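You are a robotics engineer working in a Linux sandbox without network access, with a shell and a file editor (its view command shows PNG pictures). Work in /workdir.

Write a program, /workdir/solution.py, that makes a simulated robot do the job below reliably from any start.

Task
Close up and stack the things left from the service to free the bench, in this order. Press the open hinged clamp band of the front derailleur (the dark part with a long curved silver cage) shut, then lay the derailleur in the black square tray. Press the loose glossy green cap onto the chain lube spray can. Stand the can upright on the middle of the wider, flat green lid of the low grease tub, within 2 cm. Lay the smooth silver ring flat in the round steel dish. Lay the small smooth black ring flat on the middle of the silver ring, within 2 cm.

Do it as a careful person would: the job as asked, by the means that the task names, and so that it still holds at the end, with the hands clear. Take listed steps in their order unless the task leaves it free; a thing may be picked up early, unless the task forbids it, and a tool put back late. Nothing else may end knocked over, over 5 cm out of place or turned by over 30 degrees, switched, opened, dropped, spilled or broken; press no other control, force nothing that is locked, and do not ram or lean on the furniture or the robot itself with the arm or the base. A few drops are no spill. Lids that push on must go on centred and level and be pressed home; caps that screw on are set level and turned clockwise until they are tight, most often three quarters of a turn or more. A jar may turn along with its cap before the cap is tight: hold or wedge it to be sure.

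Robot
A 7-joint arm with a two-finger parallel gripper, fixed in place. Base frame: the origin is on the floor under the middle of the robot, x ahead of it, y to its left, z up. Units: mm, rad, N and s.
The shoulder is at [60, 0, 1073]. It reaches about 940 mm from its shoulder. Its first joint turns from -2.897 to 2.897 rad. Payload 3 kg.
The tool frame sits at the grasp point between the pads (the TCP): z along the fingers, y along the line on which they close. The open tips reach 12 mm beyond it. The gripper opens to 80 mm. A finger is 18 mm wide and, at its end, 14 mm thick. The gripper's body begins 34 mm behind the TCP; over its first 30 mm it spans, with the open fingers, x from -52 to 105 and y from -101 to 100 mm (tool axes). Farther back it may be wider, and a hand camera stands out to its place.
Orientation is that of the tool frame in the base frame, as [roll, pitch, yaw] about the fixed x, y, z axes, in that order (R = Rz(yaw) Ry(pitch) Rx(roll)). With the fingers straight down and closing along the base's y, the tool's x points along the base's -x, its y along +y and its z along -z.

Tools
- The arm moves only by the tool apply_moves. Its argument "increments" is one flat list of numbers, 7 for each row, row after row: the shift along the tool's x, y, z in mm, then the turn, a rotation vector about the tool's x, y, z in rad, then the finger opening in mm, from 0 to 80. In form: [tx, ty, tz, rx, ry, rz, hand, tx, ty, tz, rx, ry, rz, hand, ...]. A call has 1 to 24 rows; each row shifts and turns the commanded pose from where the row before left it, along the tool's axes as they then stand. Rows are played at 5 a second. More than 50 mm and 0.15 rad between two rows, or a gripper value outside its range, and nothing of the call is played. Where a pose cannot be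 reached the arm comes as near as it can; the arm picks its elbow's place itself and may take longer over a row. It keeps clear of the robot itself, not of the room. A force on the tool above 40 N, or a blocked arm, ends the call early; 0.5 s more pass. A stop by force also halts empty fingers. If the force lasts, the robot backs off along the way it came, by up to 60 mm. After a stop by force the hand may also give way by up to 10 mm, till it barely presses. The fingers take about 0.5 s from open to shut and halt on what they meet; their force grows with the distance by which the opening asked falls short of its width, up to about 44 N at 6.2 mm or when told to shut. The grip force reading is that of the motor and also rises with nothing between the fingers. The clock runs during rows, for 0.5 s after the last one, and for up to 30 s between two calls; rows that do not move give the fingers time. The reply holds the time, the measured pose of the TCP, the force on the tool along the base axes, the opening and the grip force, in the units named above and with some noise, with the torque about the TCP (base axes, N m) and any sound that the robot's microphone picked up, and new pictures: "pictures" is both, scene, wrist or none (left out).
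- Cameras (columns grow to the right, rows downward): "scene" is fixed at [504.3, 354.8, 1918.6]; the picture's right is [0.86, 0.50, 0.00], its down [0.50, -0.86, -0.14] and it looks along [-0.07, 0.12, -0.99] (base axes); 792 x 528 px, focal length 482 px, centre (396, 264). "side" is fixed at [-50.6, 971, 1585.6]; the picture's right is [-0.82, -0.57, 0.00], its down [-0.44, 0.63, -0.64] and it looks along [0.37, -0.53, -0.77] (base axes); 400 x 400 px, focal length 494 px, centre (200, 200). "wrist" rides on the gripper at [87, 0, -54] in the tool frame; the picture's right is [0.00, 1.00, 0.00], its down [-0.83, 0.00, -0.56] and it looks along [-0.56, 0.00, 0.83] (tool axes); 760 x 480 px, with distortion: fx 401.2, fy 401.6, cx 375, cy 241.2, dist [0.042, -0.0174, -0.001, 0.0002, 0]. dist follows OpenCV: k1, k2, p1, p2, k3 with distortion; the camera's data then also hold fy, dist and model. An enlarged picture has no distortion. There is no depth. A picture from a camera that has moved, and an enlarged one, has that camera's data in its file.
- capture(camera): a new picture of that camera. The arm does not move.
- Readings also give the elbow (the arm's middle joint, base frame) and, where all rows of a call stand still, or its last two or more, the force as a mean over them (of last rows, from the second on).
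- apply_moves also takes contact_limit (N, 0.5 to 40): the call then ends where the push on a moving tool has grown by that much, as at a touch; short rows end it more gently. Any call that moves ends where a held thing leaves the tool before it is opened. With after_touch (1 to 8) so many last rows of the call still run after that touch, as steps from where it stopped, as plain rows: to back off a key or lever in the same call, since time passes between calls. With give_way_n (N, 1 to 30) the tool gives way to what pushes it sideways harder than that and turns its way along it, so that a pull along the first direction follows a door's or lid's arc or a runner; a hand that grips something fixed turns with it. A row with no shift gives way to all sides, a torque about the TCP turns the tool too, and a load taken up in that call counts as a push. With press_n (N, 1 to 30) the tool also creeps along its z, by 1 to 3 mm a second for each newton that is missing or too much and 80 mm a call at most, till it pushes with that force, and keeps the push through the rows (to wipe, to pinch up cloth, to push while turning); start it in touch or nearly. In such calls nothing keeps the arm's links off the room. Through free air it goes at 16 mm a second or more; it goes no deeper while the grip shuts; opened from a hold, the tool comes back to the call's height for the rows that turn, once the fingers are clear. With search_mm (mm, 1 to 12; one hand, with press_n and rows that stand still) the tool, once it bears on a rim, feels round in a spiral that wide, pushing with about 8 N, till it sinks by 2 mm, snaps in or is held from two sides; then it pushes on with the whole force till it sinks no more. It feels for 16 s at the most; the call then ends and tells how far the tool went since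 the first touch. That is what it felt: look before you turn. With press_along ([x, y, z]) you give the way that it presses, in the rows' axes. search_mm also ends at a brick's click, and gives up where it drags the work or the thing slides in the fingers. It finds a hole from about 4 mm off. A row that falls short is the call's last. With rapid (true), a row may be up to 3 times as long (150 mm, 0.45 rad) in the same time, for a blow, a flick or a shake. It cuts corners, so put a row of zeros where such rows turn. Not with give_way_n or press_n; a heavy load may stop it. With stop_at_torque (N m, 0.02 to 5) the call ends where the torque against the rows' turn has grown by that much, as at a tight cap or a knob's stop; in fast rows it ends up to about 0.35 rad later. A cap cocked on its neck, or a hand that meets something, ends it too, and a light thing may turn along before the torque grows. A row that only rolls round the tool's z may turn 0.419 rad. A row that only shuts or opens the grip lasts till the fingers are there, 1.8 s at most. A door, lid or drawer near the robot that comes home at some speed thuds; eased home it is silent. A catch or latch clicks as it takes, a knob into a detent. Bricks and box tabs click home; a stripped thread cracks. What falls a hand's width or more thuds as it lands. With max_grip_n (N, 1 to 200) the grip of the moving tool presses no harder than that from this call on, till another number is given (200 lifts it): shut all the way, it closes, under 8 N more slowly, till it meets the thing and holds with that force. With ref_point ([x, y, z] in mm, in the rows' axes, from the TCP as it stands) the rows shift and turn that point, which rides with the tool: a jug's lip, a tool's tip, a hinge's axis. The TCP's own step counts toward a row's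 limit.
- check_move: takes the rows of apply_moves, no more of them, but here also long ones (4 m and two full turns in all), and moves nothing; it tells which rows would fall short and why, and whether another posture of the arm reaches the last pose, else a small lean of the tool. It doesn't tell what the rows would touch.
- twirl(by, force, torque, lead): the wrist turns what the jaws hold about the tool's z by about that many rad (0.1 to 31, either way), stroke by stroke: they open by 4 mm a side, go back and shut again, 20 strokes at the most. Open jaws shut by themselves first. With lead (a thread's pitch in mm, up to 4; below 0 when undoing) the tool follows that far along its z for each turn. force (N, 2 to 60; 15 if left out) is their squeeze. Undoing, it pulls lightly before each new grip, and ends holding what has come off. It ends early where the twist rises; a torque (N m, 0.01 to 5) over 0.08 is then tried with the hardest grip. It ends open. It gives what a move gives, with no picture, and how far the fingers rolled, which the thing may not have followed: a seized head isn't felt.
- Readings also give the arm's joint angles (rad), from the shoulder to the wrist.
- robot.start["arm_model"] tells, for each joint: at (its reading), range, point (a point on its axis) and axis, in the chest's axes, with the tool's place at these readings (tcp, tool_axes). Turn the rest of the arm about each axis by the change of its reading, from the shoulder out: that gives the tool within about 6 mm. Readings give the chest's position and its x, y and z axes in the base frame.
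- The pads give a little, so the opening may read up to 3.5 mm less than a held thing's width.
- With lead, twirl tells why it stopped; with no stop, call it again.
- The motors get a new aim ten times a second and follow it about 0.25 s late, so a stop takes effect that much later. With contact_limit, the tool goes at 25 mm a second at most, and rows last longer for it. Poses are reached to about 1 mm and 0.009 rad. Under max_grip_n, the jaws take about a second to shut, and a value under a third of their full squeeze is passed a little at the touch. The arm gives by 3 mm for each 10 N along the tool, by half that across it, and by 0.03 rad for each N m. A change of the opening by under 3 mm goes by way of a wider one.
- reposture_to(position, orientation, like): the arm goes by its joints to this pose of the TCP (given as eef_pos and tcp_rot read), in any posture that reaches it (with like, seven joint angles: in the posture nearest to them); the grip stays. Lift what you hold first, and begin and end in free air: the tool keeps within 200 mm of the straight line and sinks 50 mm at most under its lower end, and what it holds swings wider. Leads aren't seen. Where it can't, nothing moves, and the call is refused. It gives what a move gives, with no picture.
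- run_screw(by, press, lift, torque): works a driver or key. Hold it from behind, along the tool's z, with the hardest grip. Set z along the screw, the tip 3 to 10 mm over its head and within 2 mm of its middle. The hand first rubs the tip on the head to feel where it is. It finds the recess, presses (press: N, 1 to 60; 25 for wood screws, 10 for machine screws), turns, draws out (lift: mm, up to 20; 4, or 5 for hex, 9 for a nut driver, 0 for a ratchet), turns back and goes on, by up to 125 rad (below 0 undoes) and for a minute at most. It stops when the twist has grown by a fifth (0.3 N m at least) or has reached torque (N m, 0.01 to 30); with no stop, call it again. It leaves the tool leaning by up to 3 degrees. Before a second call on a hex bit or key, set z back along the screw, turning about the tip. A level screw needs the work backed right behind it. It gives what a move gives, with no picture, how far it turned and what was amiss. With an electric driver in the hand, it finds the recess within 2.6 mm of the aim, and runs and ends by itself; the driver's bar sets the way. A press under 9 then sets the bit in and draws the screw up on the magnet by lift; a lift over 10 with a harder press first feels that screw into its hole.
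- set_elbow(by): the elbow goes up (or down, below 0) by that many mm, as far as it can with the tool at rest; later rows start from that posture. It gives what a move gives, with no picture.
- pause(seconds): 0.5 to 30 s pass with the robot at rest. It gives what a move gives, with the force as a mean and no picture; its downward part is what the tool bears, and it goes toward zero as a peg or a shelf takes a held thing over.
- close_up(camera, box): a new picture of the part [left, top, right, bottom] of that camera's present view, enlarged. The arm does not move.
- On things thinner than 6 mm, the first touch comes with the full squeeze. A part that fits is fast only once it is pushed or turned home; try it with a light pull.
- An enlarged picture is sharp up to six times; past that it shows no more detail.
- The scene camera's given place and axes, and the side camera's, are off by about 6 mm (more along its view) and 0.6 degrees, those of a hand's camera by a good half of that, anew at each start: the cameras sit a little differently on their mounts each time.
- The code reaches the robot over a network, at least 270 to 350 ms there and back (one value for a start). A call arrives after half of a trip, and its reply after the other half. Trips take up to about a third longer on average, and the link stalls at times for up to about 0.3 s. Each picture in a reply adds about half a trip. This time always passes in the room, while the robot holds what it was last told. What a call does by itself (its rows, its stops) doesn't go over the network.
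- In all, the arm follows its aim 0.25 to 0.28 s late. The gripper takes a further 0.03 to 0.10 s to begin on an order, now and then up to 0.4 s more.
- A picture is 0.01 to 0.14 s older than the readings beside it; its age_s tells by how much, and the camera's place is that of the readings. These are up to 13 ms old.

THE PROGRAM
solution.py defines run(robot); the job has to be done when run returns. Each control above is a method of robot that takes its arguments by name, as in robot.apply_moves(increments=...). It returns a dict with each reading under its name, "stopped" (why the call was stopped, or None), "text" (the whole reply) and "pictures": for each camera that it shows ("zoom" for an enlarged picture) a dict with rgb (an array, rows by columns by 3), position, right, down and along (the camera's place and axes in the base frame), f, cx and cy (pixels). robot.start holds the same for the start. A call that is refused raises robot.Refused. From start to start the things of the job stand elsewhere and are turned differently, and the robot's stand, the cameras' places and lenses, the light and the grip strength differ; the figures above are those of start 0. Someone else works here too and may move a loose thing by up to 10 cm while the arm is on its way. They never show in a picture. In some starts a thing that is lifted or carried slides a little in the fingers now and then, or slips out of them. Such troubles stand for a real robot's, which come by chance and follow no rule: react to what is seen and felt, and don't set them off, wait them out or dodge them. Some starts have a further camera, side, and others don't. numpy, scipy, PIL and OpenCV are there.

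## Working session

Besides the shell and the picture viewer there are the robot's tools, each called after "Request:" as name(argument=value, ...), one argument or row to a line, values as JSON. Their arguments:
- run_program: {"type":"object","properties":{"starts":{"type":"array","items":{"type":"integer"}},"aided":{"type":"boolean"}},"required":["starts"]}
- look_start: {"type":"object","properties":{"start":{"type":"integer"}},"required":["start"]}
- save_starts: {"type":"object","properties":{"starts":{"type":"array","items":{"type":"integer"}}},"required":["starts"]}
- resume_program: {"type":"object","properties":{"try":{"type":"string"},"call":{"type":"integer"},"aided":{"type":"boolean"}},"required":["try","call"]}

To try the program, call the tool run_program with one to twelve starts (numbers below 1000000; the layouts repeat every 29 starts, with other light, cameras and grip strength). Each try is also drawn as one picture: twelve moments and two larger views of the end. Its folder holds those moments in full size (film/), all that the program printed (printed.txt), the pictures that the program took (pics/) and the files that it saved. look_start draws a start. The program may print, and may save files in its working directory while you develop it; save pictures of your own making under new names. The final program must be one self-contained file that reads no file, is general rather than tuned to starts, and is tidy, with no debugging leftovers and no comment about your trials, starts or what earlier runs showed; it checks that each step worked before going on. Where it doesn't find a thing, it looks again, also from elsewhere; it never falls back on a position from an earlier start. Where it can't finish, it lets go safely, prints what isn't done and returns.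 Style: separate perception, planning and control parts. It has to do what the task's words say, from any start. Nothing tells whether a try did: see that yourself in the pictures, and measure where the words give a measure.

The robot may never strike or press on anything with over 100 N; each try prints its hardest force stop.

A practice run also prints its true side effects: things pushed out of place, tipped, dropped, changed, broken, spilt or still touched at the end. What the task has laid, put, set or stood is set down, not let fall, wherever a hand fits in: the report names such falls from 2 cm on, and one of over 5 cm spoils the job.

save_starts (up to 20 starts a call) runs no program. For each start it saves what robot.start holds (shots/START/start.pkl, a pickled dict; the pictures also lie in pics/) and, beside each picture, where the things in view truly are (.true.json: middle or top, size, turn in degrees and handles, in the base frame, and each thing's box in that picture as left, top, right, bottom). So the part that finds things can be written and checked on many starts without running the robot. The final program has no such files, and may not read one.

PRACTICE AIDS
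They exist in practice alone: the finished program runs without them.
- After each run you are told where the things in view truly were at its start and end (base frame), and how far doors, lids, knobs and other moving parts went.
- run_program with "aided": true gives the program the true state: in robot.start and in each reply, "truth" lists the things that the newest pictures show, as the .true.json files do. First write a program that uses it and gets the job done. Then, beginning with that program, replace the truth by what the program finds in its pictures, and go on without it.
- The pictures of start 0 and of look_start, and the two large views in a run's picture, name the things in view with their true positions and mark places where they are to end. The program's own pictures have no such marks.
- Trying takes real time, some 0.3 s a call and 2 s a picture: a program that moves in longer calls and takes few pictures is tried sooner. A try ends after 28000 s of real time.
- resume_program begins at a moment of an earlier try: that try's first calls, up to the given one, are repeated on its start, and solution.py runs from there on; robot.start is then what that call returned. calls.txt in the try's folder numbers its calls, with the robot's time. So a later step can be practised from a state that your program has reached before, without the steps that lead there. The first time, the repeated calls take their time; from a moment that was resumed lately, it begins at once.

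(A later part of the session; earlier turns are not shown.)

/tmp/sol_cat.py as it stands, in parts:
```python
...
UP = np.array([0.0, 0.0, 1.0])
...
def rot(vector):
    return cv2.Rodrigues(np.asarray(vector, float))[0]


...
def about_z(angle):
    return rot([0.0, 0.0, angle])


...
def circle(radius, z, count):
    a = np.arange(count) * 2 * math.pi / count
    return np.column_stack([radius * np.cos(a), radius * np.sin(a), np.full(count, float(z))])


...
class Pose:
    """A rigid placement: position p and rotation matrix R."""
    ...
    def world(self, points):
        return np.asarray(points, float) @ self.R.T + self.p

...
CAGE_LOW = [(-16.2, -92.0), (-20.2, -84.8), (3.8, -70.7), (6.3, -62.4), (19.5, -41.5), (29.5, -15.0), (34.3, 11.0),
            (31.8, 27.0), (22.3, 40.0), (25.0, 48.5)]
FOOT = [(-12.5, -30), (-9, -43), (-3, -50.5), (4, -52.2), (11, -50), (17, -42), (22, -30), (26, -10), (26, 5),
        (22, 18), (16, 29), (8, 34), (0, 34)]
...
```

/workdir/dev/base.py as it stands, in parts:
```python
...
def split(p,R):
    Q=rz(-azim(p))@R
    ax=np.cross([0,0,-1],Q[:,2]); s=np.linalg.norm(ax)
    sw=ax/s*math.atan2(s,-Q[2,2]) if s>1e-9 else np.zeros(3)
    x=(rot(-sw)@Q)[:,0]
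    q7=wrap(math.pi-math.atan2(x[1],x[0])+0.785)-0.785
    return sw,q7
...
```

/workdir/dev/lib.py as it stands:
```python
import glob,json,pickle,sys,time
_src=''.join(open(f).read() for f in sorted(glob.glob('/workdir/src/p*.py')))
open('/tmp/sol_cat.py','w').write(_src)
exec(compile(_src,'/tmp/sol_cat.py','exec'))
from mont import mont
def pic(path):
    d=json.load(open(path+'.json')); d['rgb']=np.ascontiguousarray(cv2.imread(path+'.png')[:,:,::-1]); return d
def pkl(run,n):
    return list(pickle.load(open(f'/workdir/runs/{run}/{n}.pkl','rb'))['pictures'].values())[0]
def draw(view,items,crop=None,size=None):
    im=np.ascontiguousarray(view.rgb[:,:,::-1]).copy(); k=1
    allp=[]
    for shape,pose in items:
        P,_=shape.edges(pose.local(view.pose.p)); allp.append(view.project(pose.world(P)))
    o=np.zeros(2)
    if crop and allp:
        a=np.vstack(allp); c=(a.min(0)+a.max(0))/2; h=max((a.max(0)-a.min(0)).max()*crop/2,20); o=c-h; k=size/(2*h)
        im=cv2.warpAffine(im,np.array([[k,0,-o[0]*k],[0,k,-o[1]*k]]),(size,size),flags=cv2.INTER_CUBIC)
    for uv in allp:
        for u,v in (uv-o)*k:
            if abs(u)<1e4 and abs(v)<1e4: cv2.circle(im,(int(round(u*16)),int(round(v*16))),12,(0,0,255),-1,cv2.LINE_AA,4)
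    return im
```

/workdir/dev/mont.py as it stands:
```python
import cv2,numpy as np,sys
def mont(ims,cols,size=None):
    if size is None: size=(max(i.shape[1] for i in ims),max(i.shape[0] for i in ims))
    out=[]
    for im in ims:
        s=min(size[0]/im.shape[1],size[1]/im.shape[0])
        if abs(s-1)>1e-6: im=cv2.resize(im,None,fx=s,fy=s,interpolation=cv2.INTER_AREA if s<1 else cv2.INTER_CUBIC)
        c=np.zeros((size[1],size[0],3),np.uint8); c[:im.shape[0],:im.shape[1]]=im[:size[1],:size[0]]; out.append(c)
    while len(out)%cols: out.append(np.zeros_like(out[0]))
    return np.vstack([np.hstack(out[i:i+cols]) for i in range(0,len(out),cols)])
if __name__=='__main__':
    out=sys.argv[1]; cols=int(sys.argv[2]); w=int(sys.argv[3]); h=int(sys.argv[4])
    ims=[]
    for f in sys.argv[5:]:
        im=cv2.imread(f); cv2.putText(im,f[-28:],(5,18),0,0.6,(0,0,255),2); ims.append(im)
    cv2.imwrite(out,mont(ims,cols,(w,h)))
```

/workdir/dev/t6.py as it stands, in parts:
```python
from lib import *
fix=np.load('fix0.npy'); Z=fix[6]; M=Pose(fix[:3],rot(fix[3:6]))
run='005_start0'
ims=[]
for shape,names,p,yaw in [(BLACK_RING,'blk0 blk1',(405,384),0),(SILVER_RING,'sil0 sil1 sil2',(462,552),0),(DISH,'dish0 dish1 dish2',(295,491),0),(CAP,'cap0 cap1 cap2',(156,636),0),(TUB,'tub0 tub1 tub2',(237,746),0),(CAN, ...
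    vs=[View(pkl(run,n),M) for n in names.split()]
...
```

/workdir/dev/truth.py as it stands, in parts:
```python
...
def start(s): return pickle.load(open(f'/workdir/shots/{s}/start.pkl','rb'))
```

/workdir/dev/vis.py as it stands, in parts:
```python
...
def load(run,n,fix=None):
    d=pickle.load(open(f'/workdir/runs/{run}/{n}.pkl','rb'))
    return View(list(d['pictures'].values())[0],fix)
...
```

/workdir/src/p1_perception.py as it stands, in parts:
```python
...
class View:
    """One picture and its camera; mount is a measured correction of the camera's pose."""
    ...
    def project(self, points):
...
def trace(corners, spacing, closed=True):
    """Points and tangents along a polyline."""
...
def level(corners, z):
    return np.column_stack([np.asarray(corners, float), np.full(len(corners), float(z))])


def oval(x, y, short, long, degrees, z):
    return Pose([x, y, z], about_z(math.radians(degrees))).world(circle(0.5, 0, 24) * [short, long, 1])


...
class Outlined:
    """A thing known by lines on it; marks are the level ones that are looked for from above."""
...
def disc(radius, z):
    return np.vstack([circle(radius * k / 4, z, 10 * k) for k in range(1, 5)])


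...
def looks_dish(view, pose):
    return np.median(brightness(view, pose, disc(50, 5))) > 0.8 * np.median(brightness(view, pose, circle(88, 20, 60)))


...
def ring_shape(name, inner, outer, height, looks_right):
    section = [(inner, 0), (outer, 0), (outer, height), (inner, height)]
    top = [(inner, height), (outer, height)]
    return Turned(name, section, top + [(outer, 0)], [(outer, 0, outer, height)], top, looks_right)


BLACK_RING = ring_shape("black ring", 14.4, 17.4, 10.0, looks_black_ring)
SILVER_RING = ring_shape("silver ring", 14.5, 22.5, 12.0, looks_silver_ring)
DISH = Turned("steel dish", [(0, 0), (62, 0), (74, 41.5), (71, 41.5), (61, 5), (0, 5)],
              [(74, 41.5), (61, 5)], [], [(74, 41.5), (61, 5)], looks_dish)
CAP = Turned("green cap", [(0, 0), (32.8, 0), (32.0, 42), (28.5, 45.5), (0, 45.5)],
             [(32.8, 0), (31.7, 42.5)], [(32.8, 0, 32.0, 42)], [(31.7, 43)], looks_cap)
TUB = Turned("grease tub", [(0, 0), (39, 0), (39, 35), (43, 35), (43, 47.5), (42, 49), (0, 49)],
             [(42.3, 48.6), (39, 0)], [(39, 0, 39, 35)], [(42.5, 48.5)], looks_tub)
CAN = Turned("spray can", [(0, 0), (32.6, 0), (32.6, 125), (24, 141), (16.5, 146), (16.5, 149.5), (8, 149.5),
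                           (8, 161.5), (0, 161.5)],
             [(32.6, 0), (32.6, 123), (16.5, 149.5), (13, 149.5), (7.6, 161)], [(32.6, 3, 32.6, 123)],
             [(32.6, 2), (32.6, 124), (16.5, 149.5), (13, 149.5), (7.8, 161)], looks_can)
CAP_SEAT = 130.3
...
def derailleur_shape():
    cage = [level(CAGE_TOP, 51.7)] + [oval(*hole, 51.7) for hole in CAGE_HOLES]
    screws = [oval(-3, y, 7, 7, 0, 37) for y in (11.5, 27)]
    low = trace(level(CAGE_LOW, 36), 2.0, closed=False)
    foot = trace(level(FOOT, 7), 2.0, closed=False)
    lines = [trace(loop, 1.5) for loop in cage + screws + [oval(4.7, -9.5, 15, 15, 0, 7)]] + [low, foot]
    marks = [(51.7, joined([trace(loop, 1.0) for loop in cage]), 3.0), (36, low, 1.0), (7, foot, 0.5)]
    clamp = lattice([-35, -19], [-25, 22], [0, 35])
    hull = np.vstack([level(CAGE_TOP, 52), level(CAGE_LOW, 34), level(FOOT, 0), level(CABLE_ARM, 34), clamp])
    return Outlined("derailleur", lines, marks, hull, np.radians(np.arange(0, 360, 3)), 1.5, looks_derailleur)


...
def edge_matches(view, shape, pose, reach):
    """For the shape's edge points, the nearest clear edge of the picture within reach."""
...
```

View /workdir/view/m1.png

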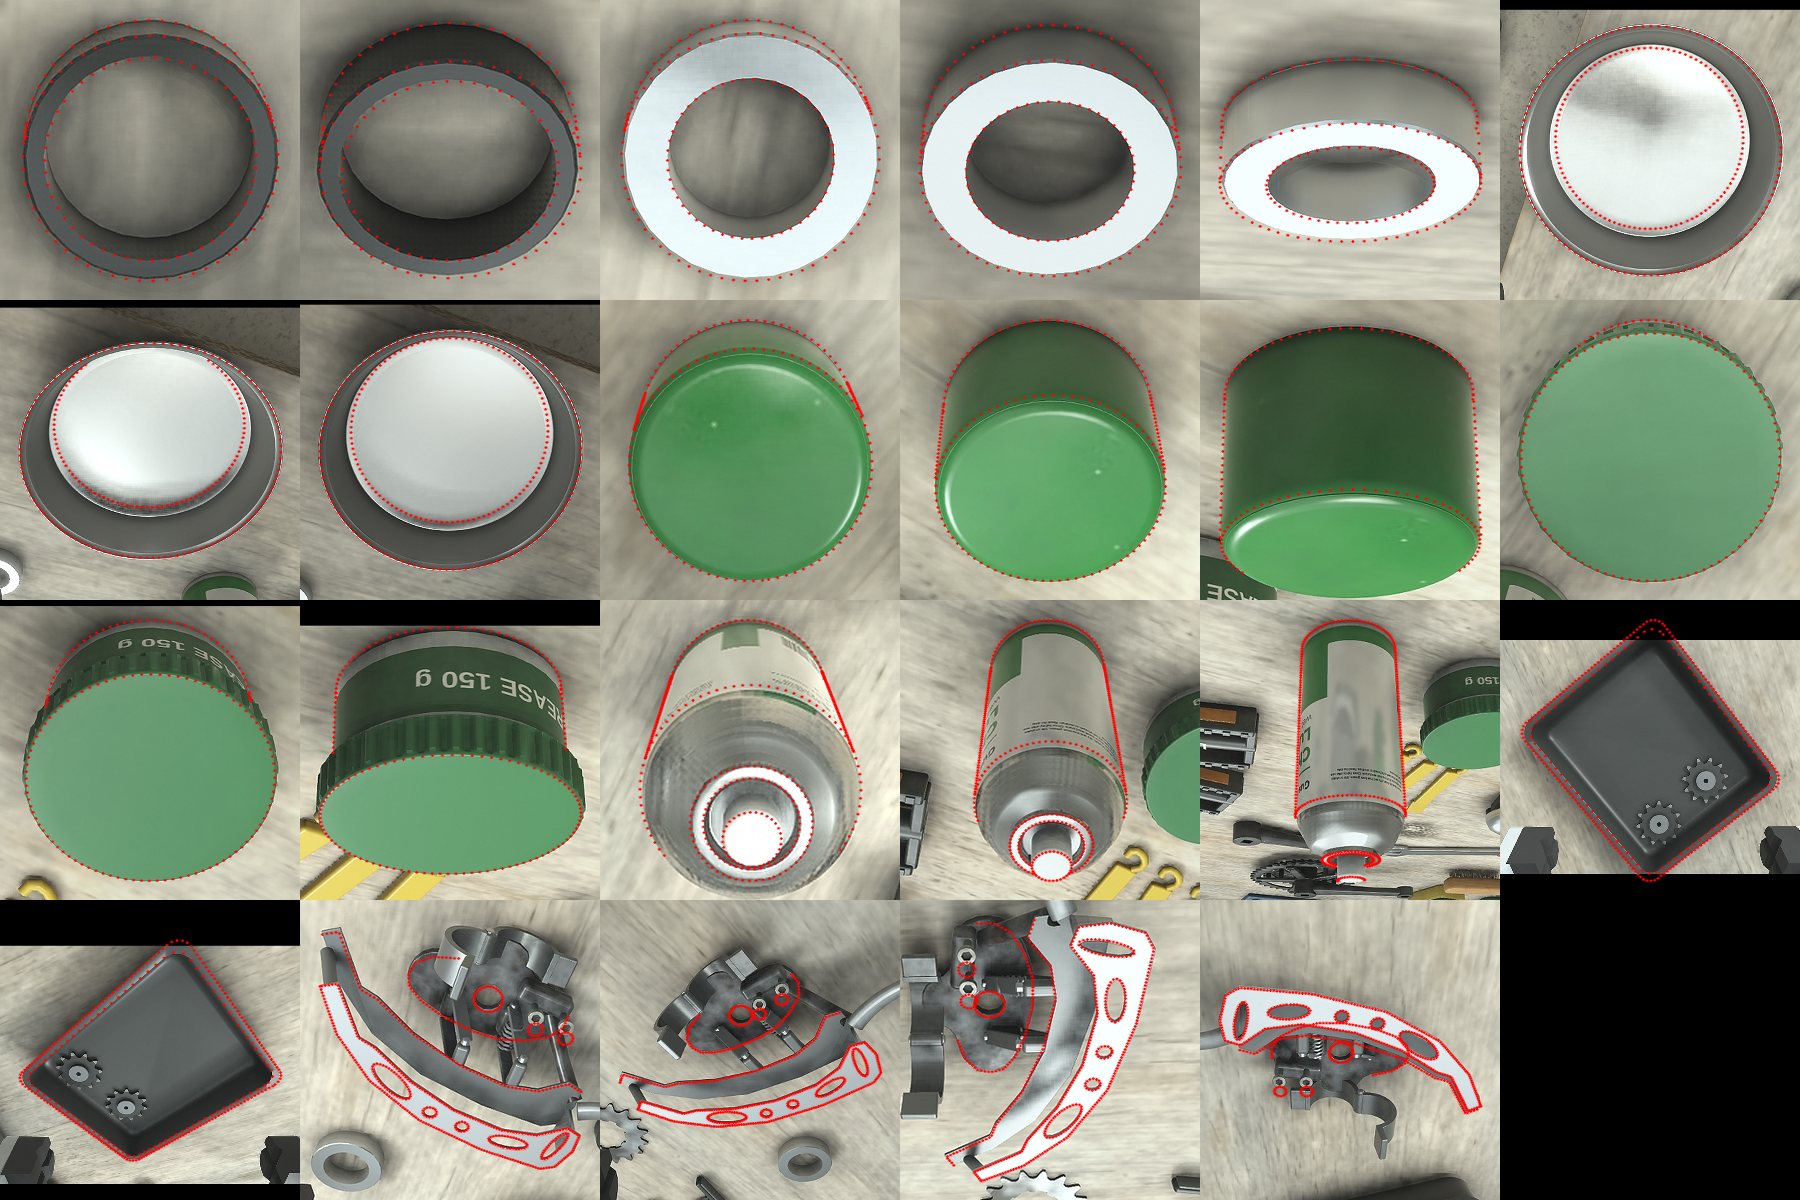

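```bash
cd /workdir/dev; cat > t7.py <<'E'
from lib import *
fix=np.load('fix0.npy'); Z=fix[6]; M=Pose(fix[:3],rot(fix[3:6]))
run='005_start0'
def scan(vs,pose,make,x0,steps):
    x=np.array(x0,float)
    for reach in steps:
        P0,T0=make(x); sh=Outlined('',[(P0,T0)],[],[[0,0,1]],[0],1,None)
        ms=[m for m in (edge_matches(v,sh,pose,reach) for v in vs) if m]
        idx=[[np.argmin(np.linalg.norm(P0-p,axis=1)) for p in m[1]] for m in ms]
        def res(y):
            P=make(y)[0]; return np.concatenate([((m[0].project(pose.world(P[i]))-m[2])*m[3]).sum(1) for m,i in zip(ms,idx)])
        x=least_squares(res,x,loss='cauchy',f_scale=reach/4).x
    print(x.round(2),np.median(np.abs(res(x))).round(2))
def circ(x):
    c=circle(1,0,80); return c*x[3]+x[:3],np.cross(UP,c)
vs=[View(pkl(run,n),M) for n in 'der0 der1 der2 der3 der4'.split()]
pose=Pose([524.63,406.39,Z],about_z(math.radians(133.95)))
for x in ([-3.5,11.5,29,3.6],[-3.5,27,29,3.6],[4.7,-9.5,7,7.5]): scan(vs,pose,circ,x,(2,1,.5,.5))
for C,z in ((CAGE_LOW,36),(FOOT,7)):
    P,T=trace(level(C,0),1.5,False); scan(vs,pose,lambda x:(P+x,T),[0,0,z],(2,1,.5,.5))
vs=[View(pkl(run,n),M) for n in 'dish0 dish1 dish2'.split()]
pose=Pose([294.2,492.2,Z])
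for x in ([0,0,41.6,74.3],[0,0,4,65]): scan(vs,pose,circ,x,(4,2,1,1))
E
python3 t7.py
```

```text
[-3.66 12.07 27.49  3.82] 0.09
[-3.28 27.29 27.51  3.  ] 0.12
[ 4.71 -9.65  3.6   7.7 ] 0.11
[ 0.11  0.24 34.54] 0.16
[-0.2  -0.17  5.98] 0.06
[-4.000e-02  3.000e-02  4.167e+01  7.424e+01] 0.08
[-0.31 -0.14 12.69 63.17] 0.11
```

```bash
cd /workdir; python3 - <<'E'
s=open('src/p1_perception.py').read()
s=s.replace('''ring_shape("black ring", 14.4, 17.4, 10.0,''','''ring_shape("black ring", 14.5, 17.35, 9.8,''')
s=s.replace('''ring_shape("silver ring", 14.5, 22.5, 12.0,''','''ring_shape("silver ring", 14.5, 22.1, 11.8,''')
s=s.replace('''[(0, 0), (62, 0), (74, 41.5), (71, 41.5), (61, 5), (0, 5)],
              [(74, 41.5), (61, 5)], [], [(74, 41.5), (61, 5)], looks_dish)''','''[(0, 0), (64, 0), (74.2, 41.6), (72, 41.6), (63.2, 12.7), (0, 12.7)],
              [(74.2, 41.6), (63.2, 12.7)], [], [(74.2, 41.6), (63.2, 12.7)], looks_dish)''')
s=s.replace("disc(50, 5)","disc(50, 13)")
s=s.replace("[(32.8, 0), (31.7, 42.5)], [(32.8, 0, 32.0, 42)], [(31.7, 43)]","[(32.7, 0), (31.5, 43)], [(32.7, 0, 32.0, 42)], [(31.5, 43)]")
s=s.replace("[(42.3, 48.6), (39, 0)]","[(42.5, 48.6), (38.9, 1.5)]")
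s=s.replace("[(32.6, 0), (32.6, 123), (16.5, 149.5), (13, 149.5), (7.6, 161)]","[(32.7, 0), (32.5, 124), (16.2, 149.4), (13.1, 149.5), (7.8, 160)]")
s=s.replace("[(32.6, 2), (32.6, 124), (16.5, 149.5), (13, 149.5), (7.8, 161)]","[(32.6, 2), (32.5, 124), (16.2, 149.5), (13.1, 149.5), (7.8, 160)]")
s=s.replace("screws = [oval(-3, y, 7, 7, 0, 37) for y in (11.5, 27)]","screws = [oval(-3.5, y, 7.4, 7.4, 0, 27.5) for y in (12, 27.3)]")
s=s.replace("level(CAGE_LOW, 36)","level(CAGE_LOW, 34.5)").replace("(36, low, 1.0), (7, foot, 0.5)","(34.5, low, 1.0), (6, foot, 0.5)").replace("level(FOOT, 7)","level(FOOT, 6)").replace("oval(4.7, -9.5, 15, 15, 0, 7)","oval(4.7, -9.6, 15.2, 15.2, 0, 5.5)")
s=s.replace("level(CAGE_LOW, 34),","level(CAGE_LOW, 33),")
open('src/p1_perception.py','w').write(s)
E
cat > dev/e5.py <<'E'
def run(robot):
    pic=robot.start['pictures']['scene']; h,w=pic['rgb'].shape[:2]
    for y in (0,h//2):
        for x in (0,w//2):
            r=robot.close_up(camera='scene',box=[x,y,x+w//2,y+h//2])
E
cat dev/e5.py > solution.py
```

```text
(no output)
```

Request:
run_program(
  starts=[8],
)

```text
start 8: the program ran to its end; ended at 2 s after 4 calls; force stops 0; side effects: none; picture: runs/009_start8/film.png
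truly, at the start (base frame, mm): derailleur clamp band middle [650.0, 343.0, 798.0], turned to 100.0 degrees (shut 0.0, open 100.0); front derailleur middle [643.0, 299.0, 778.0], turned -151.0 degrees; gear tray top [835.0, 213.0, 763.0], turned -145.0 degrees; chain lube can middle [101.0, 786.0, 841.0], turned 116.0 degrees; grease tub lid middle [272.0, 640.0, 802.0], turned -45.0 degrees; headset cup middle [437.0, 269.0, 766.0], turned 65.0 degrees; parts dish top [436.0, 460.0, 774.0], turned -146.0 degrees; headset spacer middle [347.0, 357.0, 765.0], turned 33.0 degrees; lid middle [191.0, 530.0, 783.0], turned -45.0 degrees; steel parts dish middle [436.0, 460.0, 781.0], turned -146.0 degrees; grease tub middle [272.0, 640.0, 782.0], turned -45.0 degrees; left pedal middle [495.0, 608.0, 772.0], turned -33.0 degrees; left pedal spindle middle [542.0, 578.0, 772.0], turned to -0.0 degrees (shut 0.0, open 360.0)
truly, at the end (base frame, mm): derailleur clamp band middle [650.0, 343.0, 798.0], turned to 100.0 degrees (shut 0.0, open 100.0); front derailleur middle [643.0, 299.0, 778.0], turned -151.0 degrees; gear tray top [835.0, 213.0, 763.0], turned -145.0 degrees; chain lube can middle [101.0, 786.0, 841.0], turned 116.0 degrees; grease tub lid middle [272.0, 640.0, 802.0], turned -45.0 degrees; headset cup middle [437.0, 269.0, 766.0], turned 65.0 degrees; parts dish top [436.0, 460.0, 774.0], turned -146.0 degrees; headset spacer middle [347.0, 357.0, 765.0], turned 33.0 degrees; lid middle [191.0, 530.0, 783.0], turned -45.0 degrees; steel parts dish middle [436.0, 460.0, 781.0], turned -146.0 degrees; grease tub middle [272.0, 640.0, 782.0], turned -45.0 degrees; left pedal middle [495.0, 608.0, 772.0], turned -33.0 degrees; left pedal spindle middle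 [542.0, 578.0, 772.0], turned to -0.0 degrees (shut 0.0, open 360.0)
truly, parts that move: derailleur clamp band turns from 0 (shut) to 100 (open) degrees: 100 at the start, 100 to 100 on the way, 100 at the end; left pedal spindle turns from 0 (shut) to 360 (open) degrees: -0 at the start, -0 to -0 on the way, -0 at the end
```

```bash
cd /workdir; r=$(ls -d runs/* | tail -1); cat $r/pics/*zoom.json; python3 dev/mont.py view/m1.png 2 792 528 $r/pics/*zoom.png; file $r/pics/*zoom.png
```

```text
{"position": [583.7, 442.4, 2016.9], "right": [0.2869, 0.9579, 0.0], "down": [0.943, -0.2825, -0.1761], "along": [-0.1687, 0.0505, -0.9844], "f": 756.6, "cx": 792.0, "cy": 528.0, "age_s": 0.061}{"position": [583.7, 442.4, 2016.9], "right": [0.2869, 0.9579, 0.0], "down": [0.943, -0.2825, -0.1761], "along": [-0.1687, 0.0505, -0.9844], "f": 756.6, "cx": 0.0, "cy": 528.0, "age_s": 0.062}{"position": [583.7, 442.4, 2016.9], "right": [0.2869, 0.9579, 0.0], "down": [0.943, -0.2825, -0.1761], "along": [-0.1687, 0.0505, -0.9844], "f": 756.6, "cx": 792.0, "cy": 0.0, "age_s": 0.101}{"position": [583.7, 442.4, 2016.9], "right": [0.2869, 0.9579, 0.0], "down": [0.943, -0.2825, -0.1761], "along": [-0.1687, 0.0505, -0.9844], "f": 756.6, "cx": 0.0, "cy": 0.0, "age_s": 0.083}bash: file: command not found
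```

View /workdir/view/m1.png

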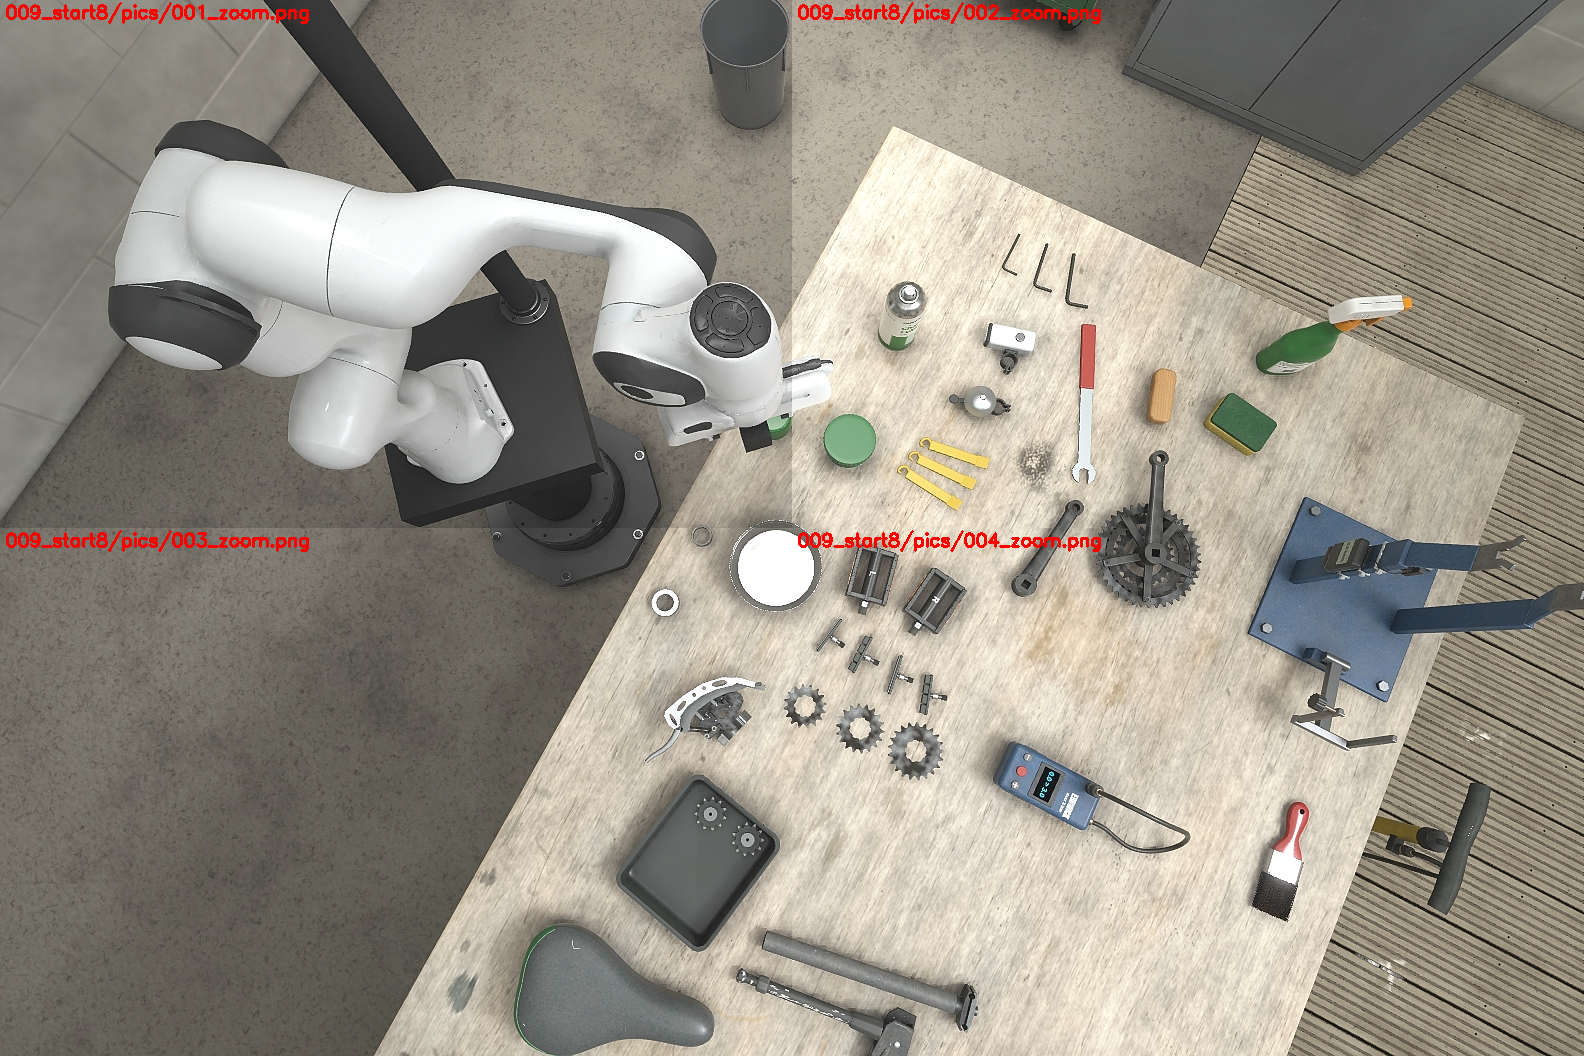

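```bash
cd /workdir && ls -la . src dev && cat src/p0_geometry.py
```

```text
.:
total 40
drwxr-xr-x  9 agent agent 4096 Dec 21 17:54 .
drwxr-xr-x 22 root  root  4096 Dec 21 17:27 ..
drwxr-xr-x  2 agent agent 4096 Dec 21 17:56 dev
drwxr-xr-x  2 agent agent 4096 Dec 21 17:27 pics
drwxr-xr-x  9 agent agent 4096 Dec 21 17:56 runs
drwxr-xr-x 42 agent agent 4096 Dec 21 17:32 shots
-rw-r--r--  1 agent agent  202 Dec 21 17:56 solution.py
drwxr-xr-x  2 agent agent 4096 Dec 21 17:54 src
drwxr-xr-x  3 agent agent 4096 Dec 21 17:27 start0
drwxr-xr-x  2 agent agent 4096 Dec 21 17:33 view

dev:
total 88
drwxr-xr-x 2 agent agent 4096 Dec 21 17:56 .
drwxr-xr-x 9 agent agent 4096 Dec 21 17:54 ..
-rw-r--r-- 1 agent agent 6221 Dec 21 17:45 base.py
-rw-r--r-- 1 agent agent  761 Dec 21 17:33 e1.py
-rw-r--r-- 1 agent agent 1383 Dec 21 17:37 e2.py
-rw-r--r-- 1 agent agent  907 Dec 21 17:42 e3.py
-rw-r--r-- 1 agent agent 2727 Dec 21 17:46 e4.py
-rw-r--r-- 1 agent agent  202 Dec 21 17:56 e5.py
-rw-r--r-- 1 agent agent  184 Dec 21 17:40 fix0.npy
-rw-r--r-- 1 agent agent 1137 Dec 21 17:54 lib.py
-rw-r--r-- 1 agent agent  879 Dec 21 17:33 mont.py
-rw-r--r-- 1 agent agent  463 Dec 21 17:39 showp.py
-rw-r--r-- 1 agent agent  439 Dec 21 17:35 t1.py
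-rw-r--r-- 1 agent agent  542 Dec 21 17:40 t2.py
-rw-r--r-- 1 agent agent 1368 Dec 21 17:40 t3.py
-rw-r--r-- 1 agent agent 1106 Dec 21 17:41 t4.py
-rw-r--r-- 1 agent agent  791 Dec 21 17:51 t5.py
-rw-r--r-- 1 agent agent 1745 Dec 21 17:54 t6.py
-rw-r--r-- 1 agent agent 1253 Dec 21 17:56 t7.py
-rw-r--r-- 1 agent agent  312 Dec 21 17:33 truth.py
-rw-r--r-- 1 agent agent 3976 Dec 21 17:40 vis.py

src:
total 36
drwxr-xr-x 2 agent agent  4096 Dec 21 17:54 .
drwxr-xr-x 9 agent agent  4096 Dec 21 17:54 ..
-rw-r--r-- 1 agent agent  3123 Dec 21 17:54 p0_geometry.py
-rw-r--r-- 1 agent agent 21193 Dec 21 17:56 p1_perception.py
"""Clear a bicycle repair bench: derailleur, spray can with its cap, and two rings.

The file has five parts: geometry, perception, planning, control and the job itself.
Lengths are in mm, angles in rad and forces in N; poses are in the robot's base frame.
"""
import math

import cv2
import numpy as np
from scipy import fft, ndimage
from scipy.optimize import least_squares
from scipy.spatial.transform import Rotation

# ======================================================================================
# Geometry
# ======================================================================================

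UP = np.array([0.0, 0.0, 1.0])


def unit(v):
    v = np.asarray(v, float)
    return v / np.linalg.norm(v)


def rot(vector):
    return cv2.Rodrigues(np.asarray(vector, float))[0]


def rotvec(matrix):
    return Rotation.from_matrix(matrix).as_rotvec()


def about_z(angle):
    return rot([0.0, 0.0, angle])


def heading(angle):
    return np.array([math.cos(angle), math.sin(angle), 0.0])


def wrap(angle):
    return (angle + math.pi) % (2 * math.pi) - math.pi


def swing(a, b):
    """The smallest rotation that takes the unit vector a to b, as a rotation vector."""
    axis = np.cross(a, b)
    sine = np.linalg.norm(axis)
    if sine < 1e-9:
        return np.zeros(3) if np.dot(a, b) > 0 else math.pi * unit(np.cross(a, [0.6, 0.8, 0.0]))
    return axis / sine * math.atan2(sine, np.dot(a, b))


def circle(radius, z, count):
    a = np.arange(count) * 2 * math.pi / count
    return np.column_stack([radius * np.cos(a), radius * np.sin(a), np.full(count, float(z))])


def lattice(*axes):
    return np.stack(np.meshgrid(*axes, indexing="ij"), -1).reshape(-1, len(axes)).astype(float)


def flat_distance(a, b):
    return math.hypot(a[0] - b[0], a[1] - b[1])


class Pose:
    """A rigid placement: position p and rotation matrix R."""

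    def __init__(self, p=(0.0, 0.0, 0.0), R=None):
        self.p = np.array(p, float)
        self.R = np.eye(3) if R is None else np.array(R, float)

    def __matmul__(self, other):
        return Pose(self.p + self.R @ other.p, self.R @ other.R)

    def inverse(self):
        return Pose(-self.R.T @ self.p, self.R.T)

    def world(self, points):
        return np.asarray(points, float) @ self.R.T + self.p

    def local(self, points):
        return (np.asarray(points, float) - self.p) @ self.R

    def shifted(self, by):
        return Pose(self.p + by, self.R)

    def raised(self, by):
        return self.shifted(UP * by)

    def at_height(self, z):
        return self.raised(z - self.p[2])

    def turned(self, vector, centre):
        turn = rot(vector)
        return Pose(centre + turn @ (self.p - centre), turn @ self.R)

    def gap(self, other):
        """Distance and angle to another pose."""
        return np.linalg.norm(self.p - other.p), np.linalg.norm(rotvec(self.R.T @ other.R))

    @property
    def axis(self):
        return self.R[:, 2]

    @property
    def tilt(self):
        return math.acos(np.clip(self.R[2, 2], -1, 1))

    @property
    def yaw(self):
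        return math.atan2(self.R[1, 0], self.R[0, 0])
```

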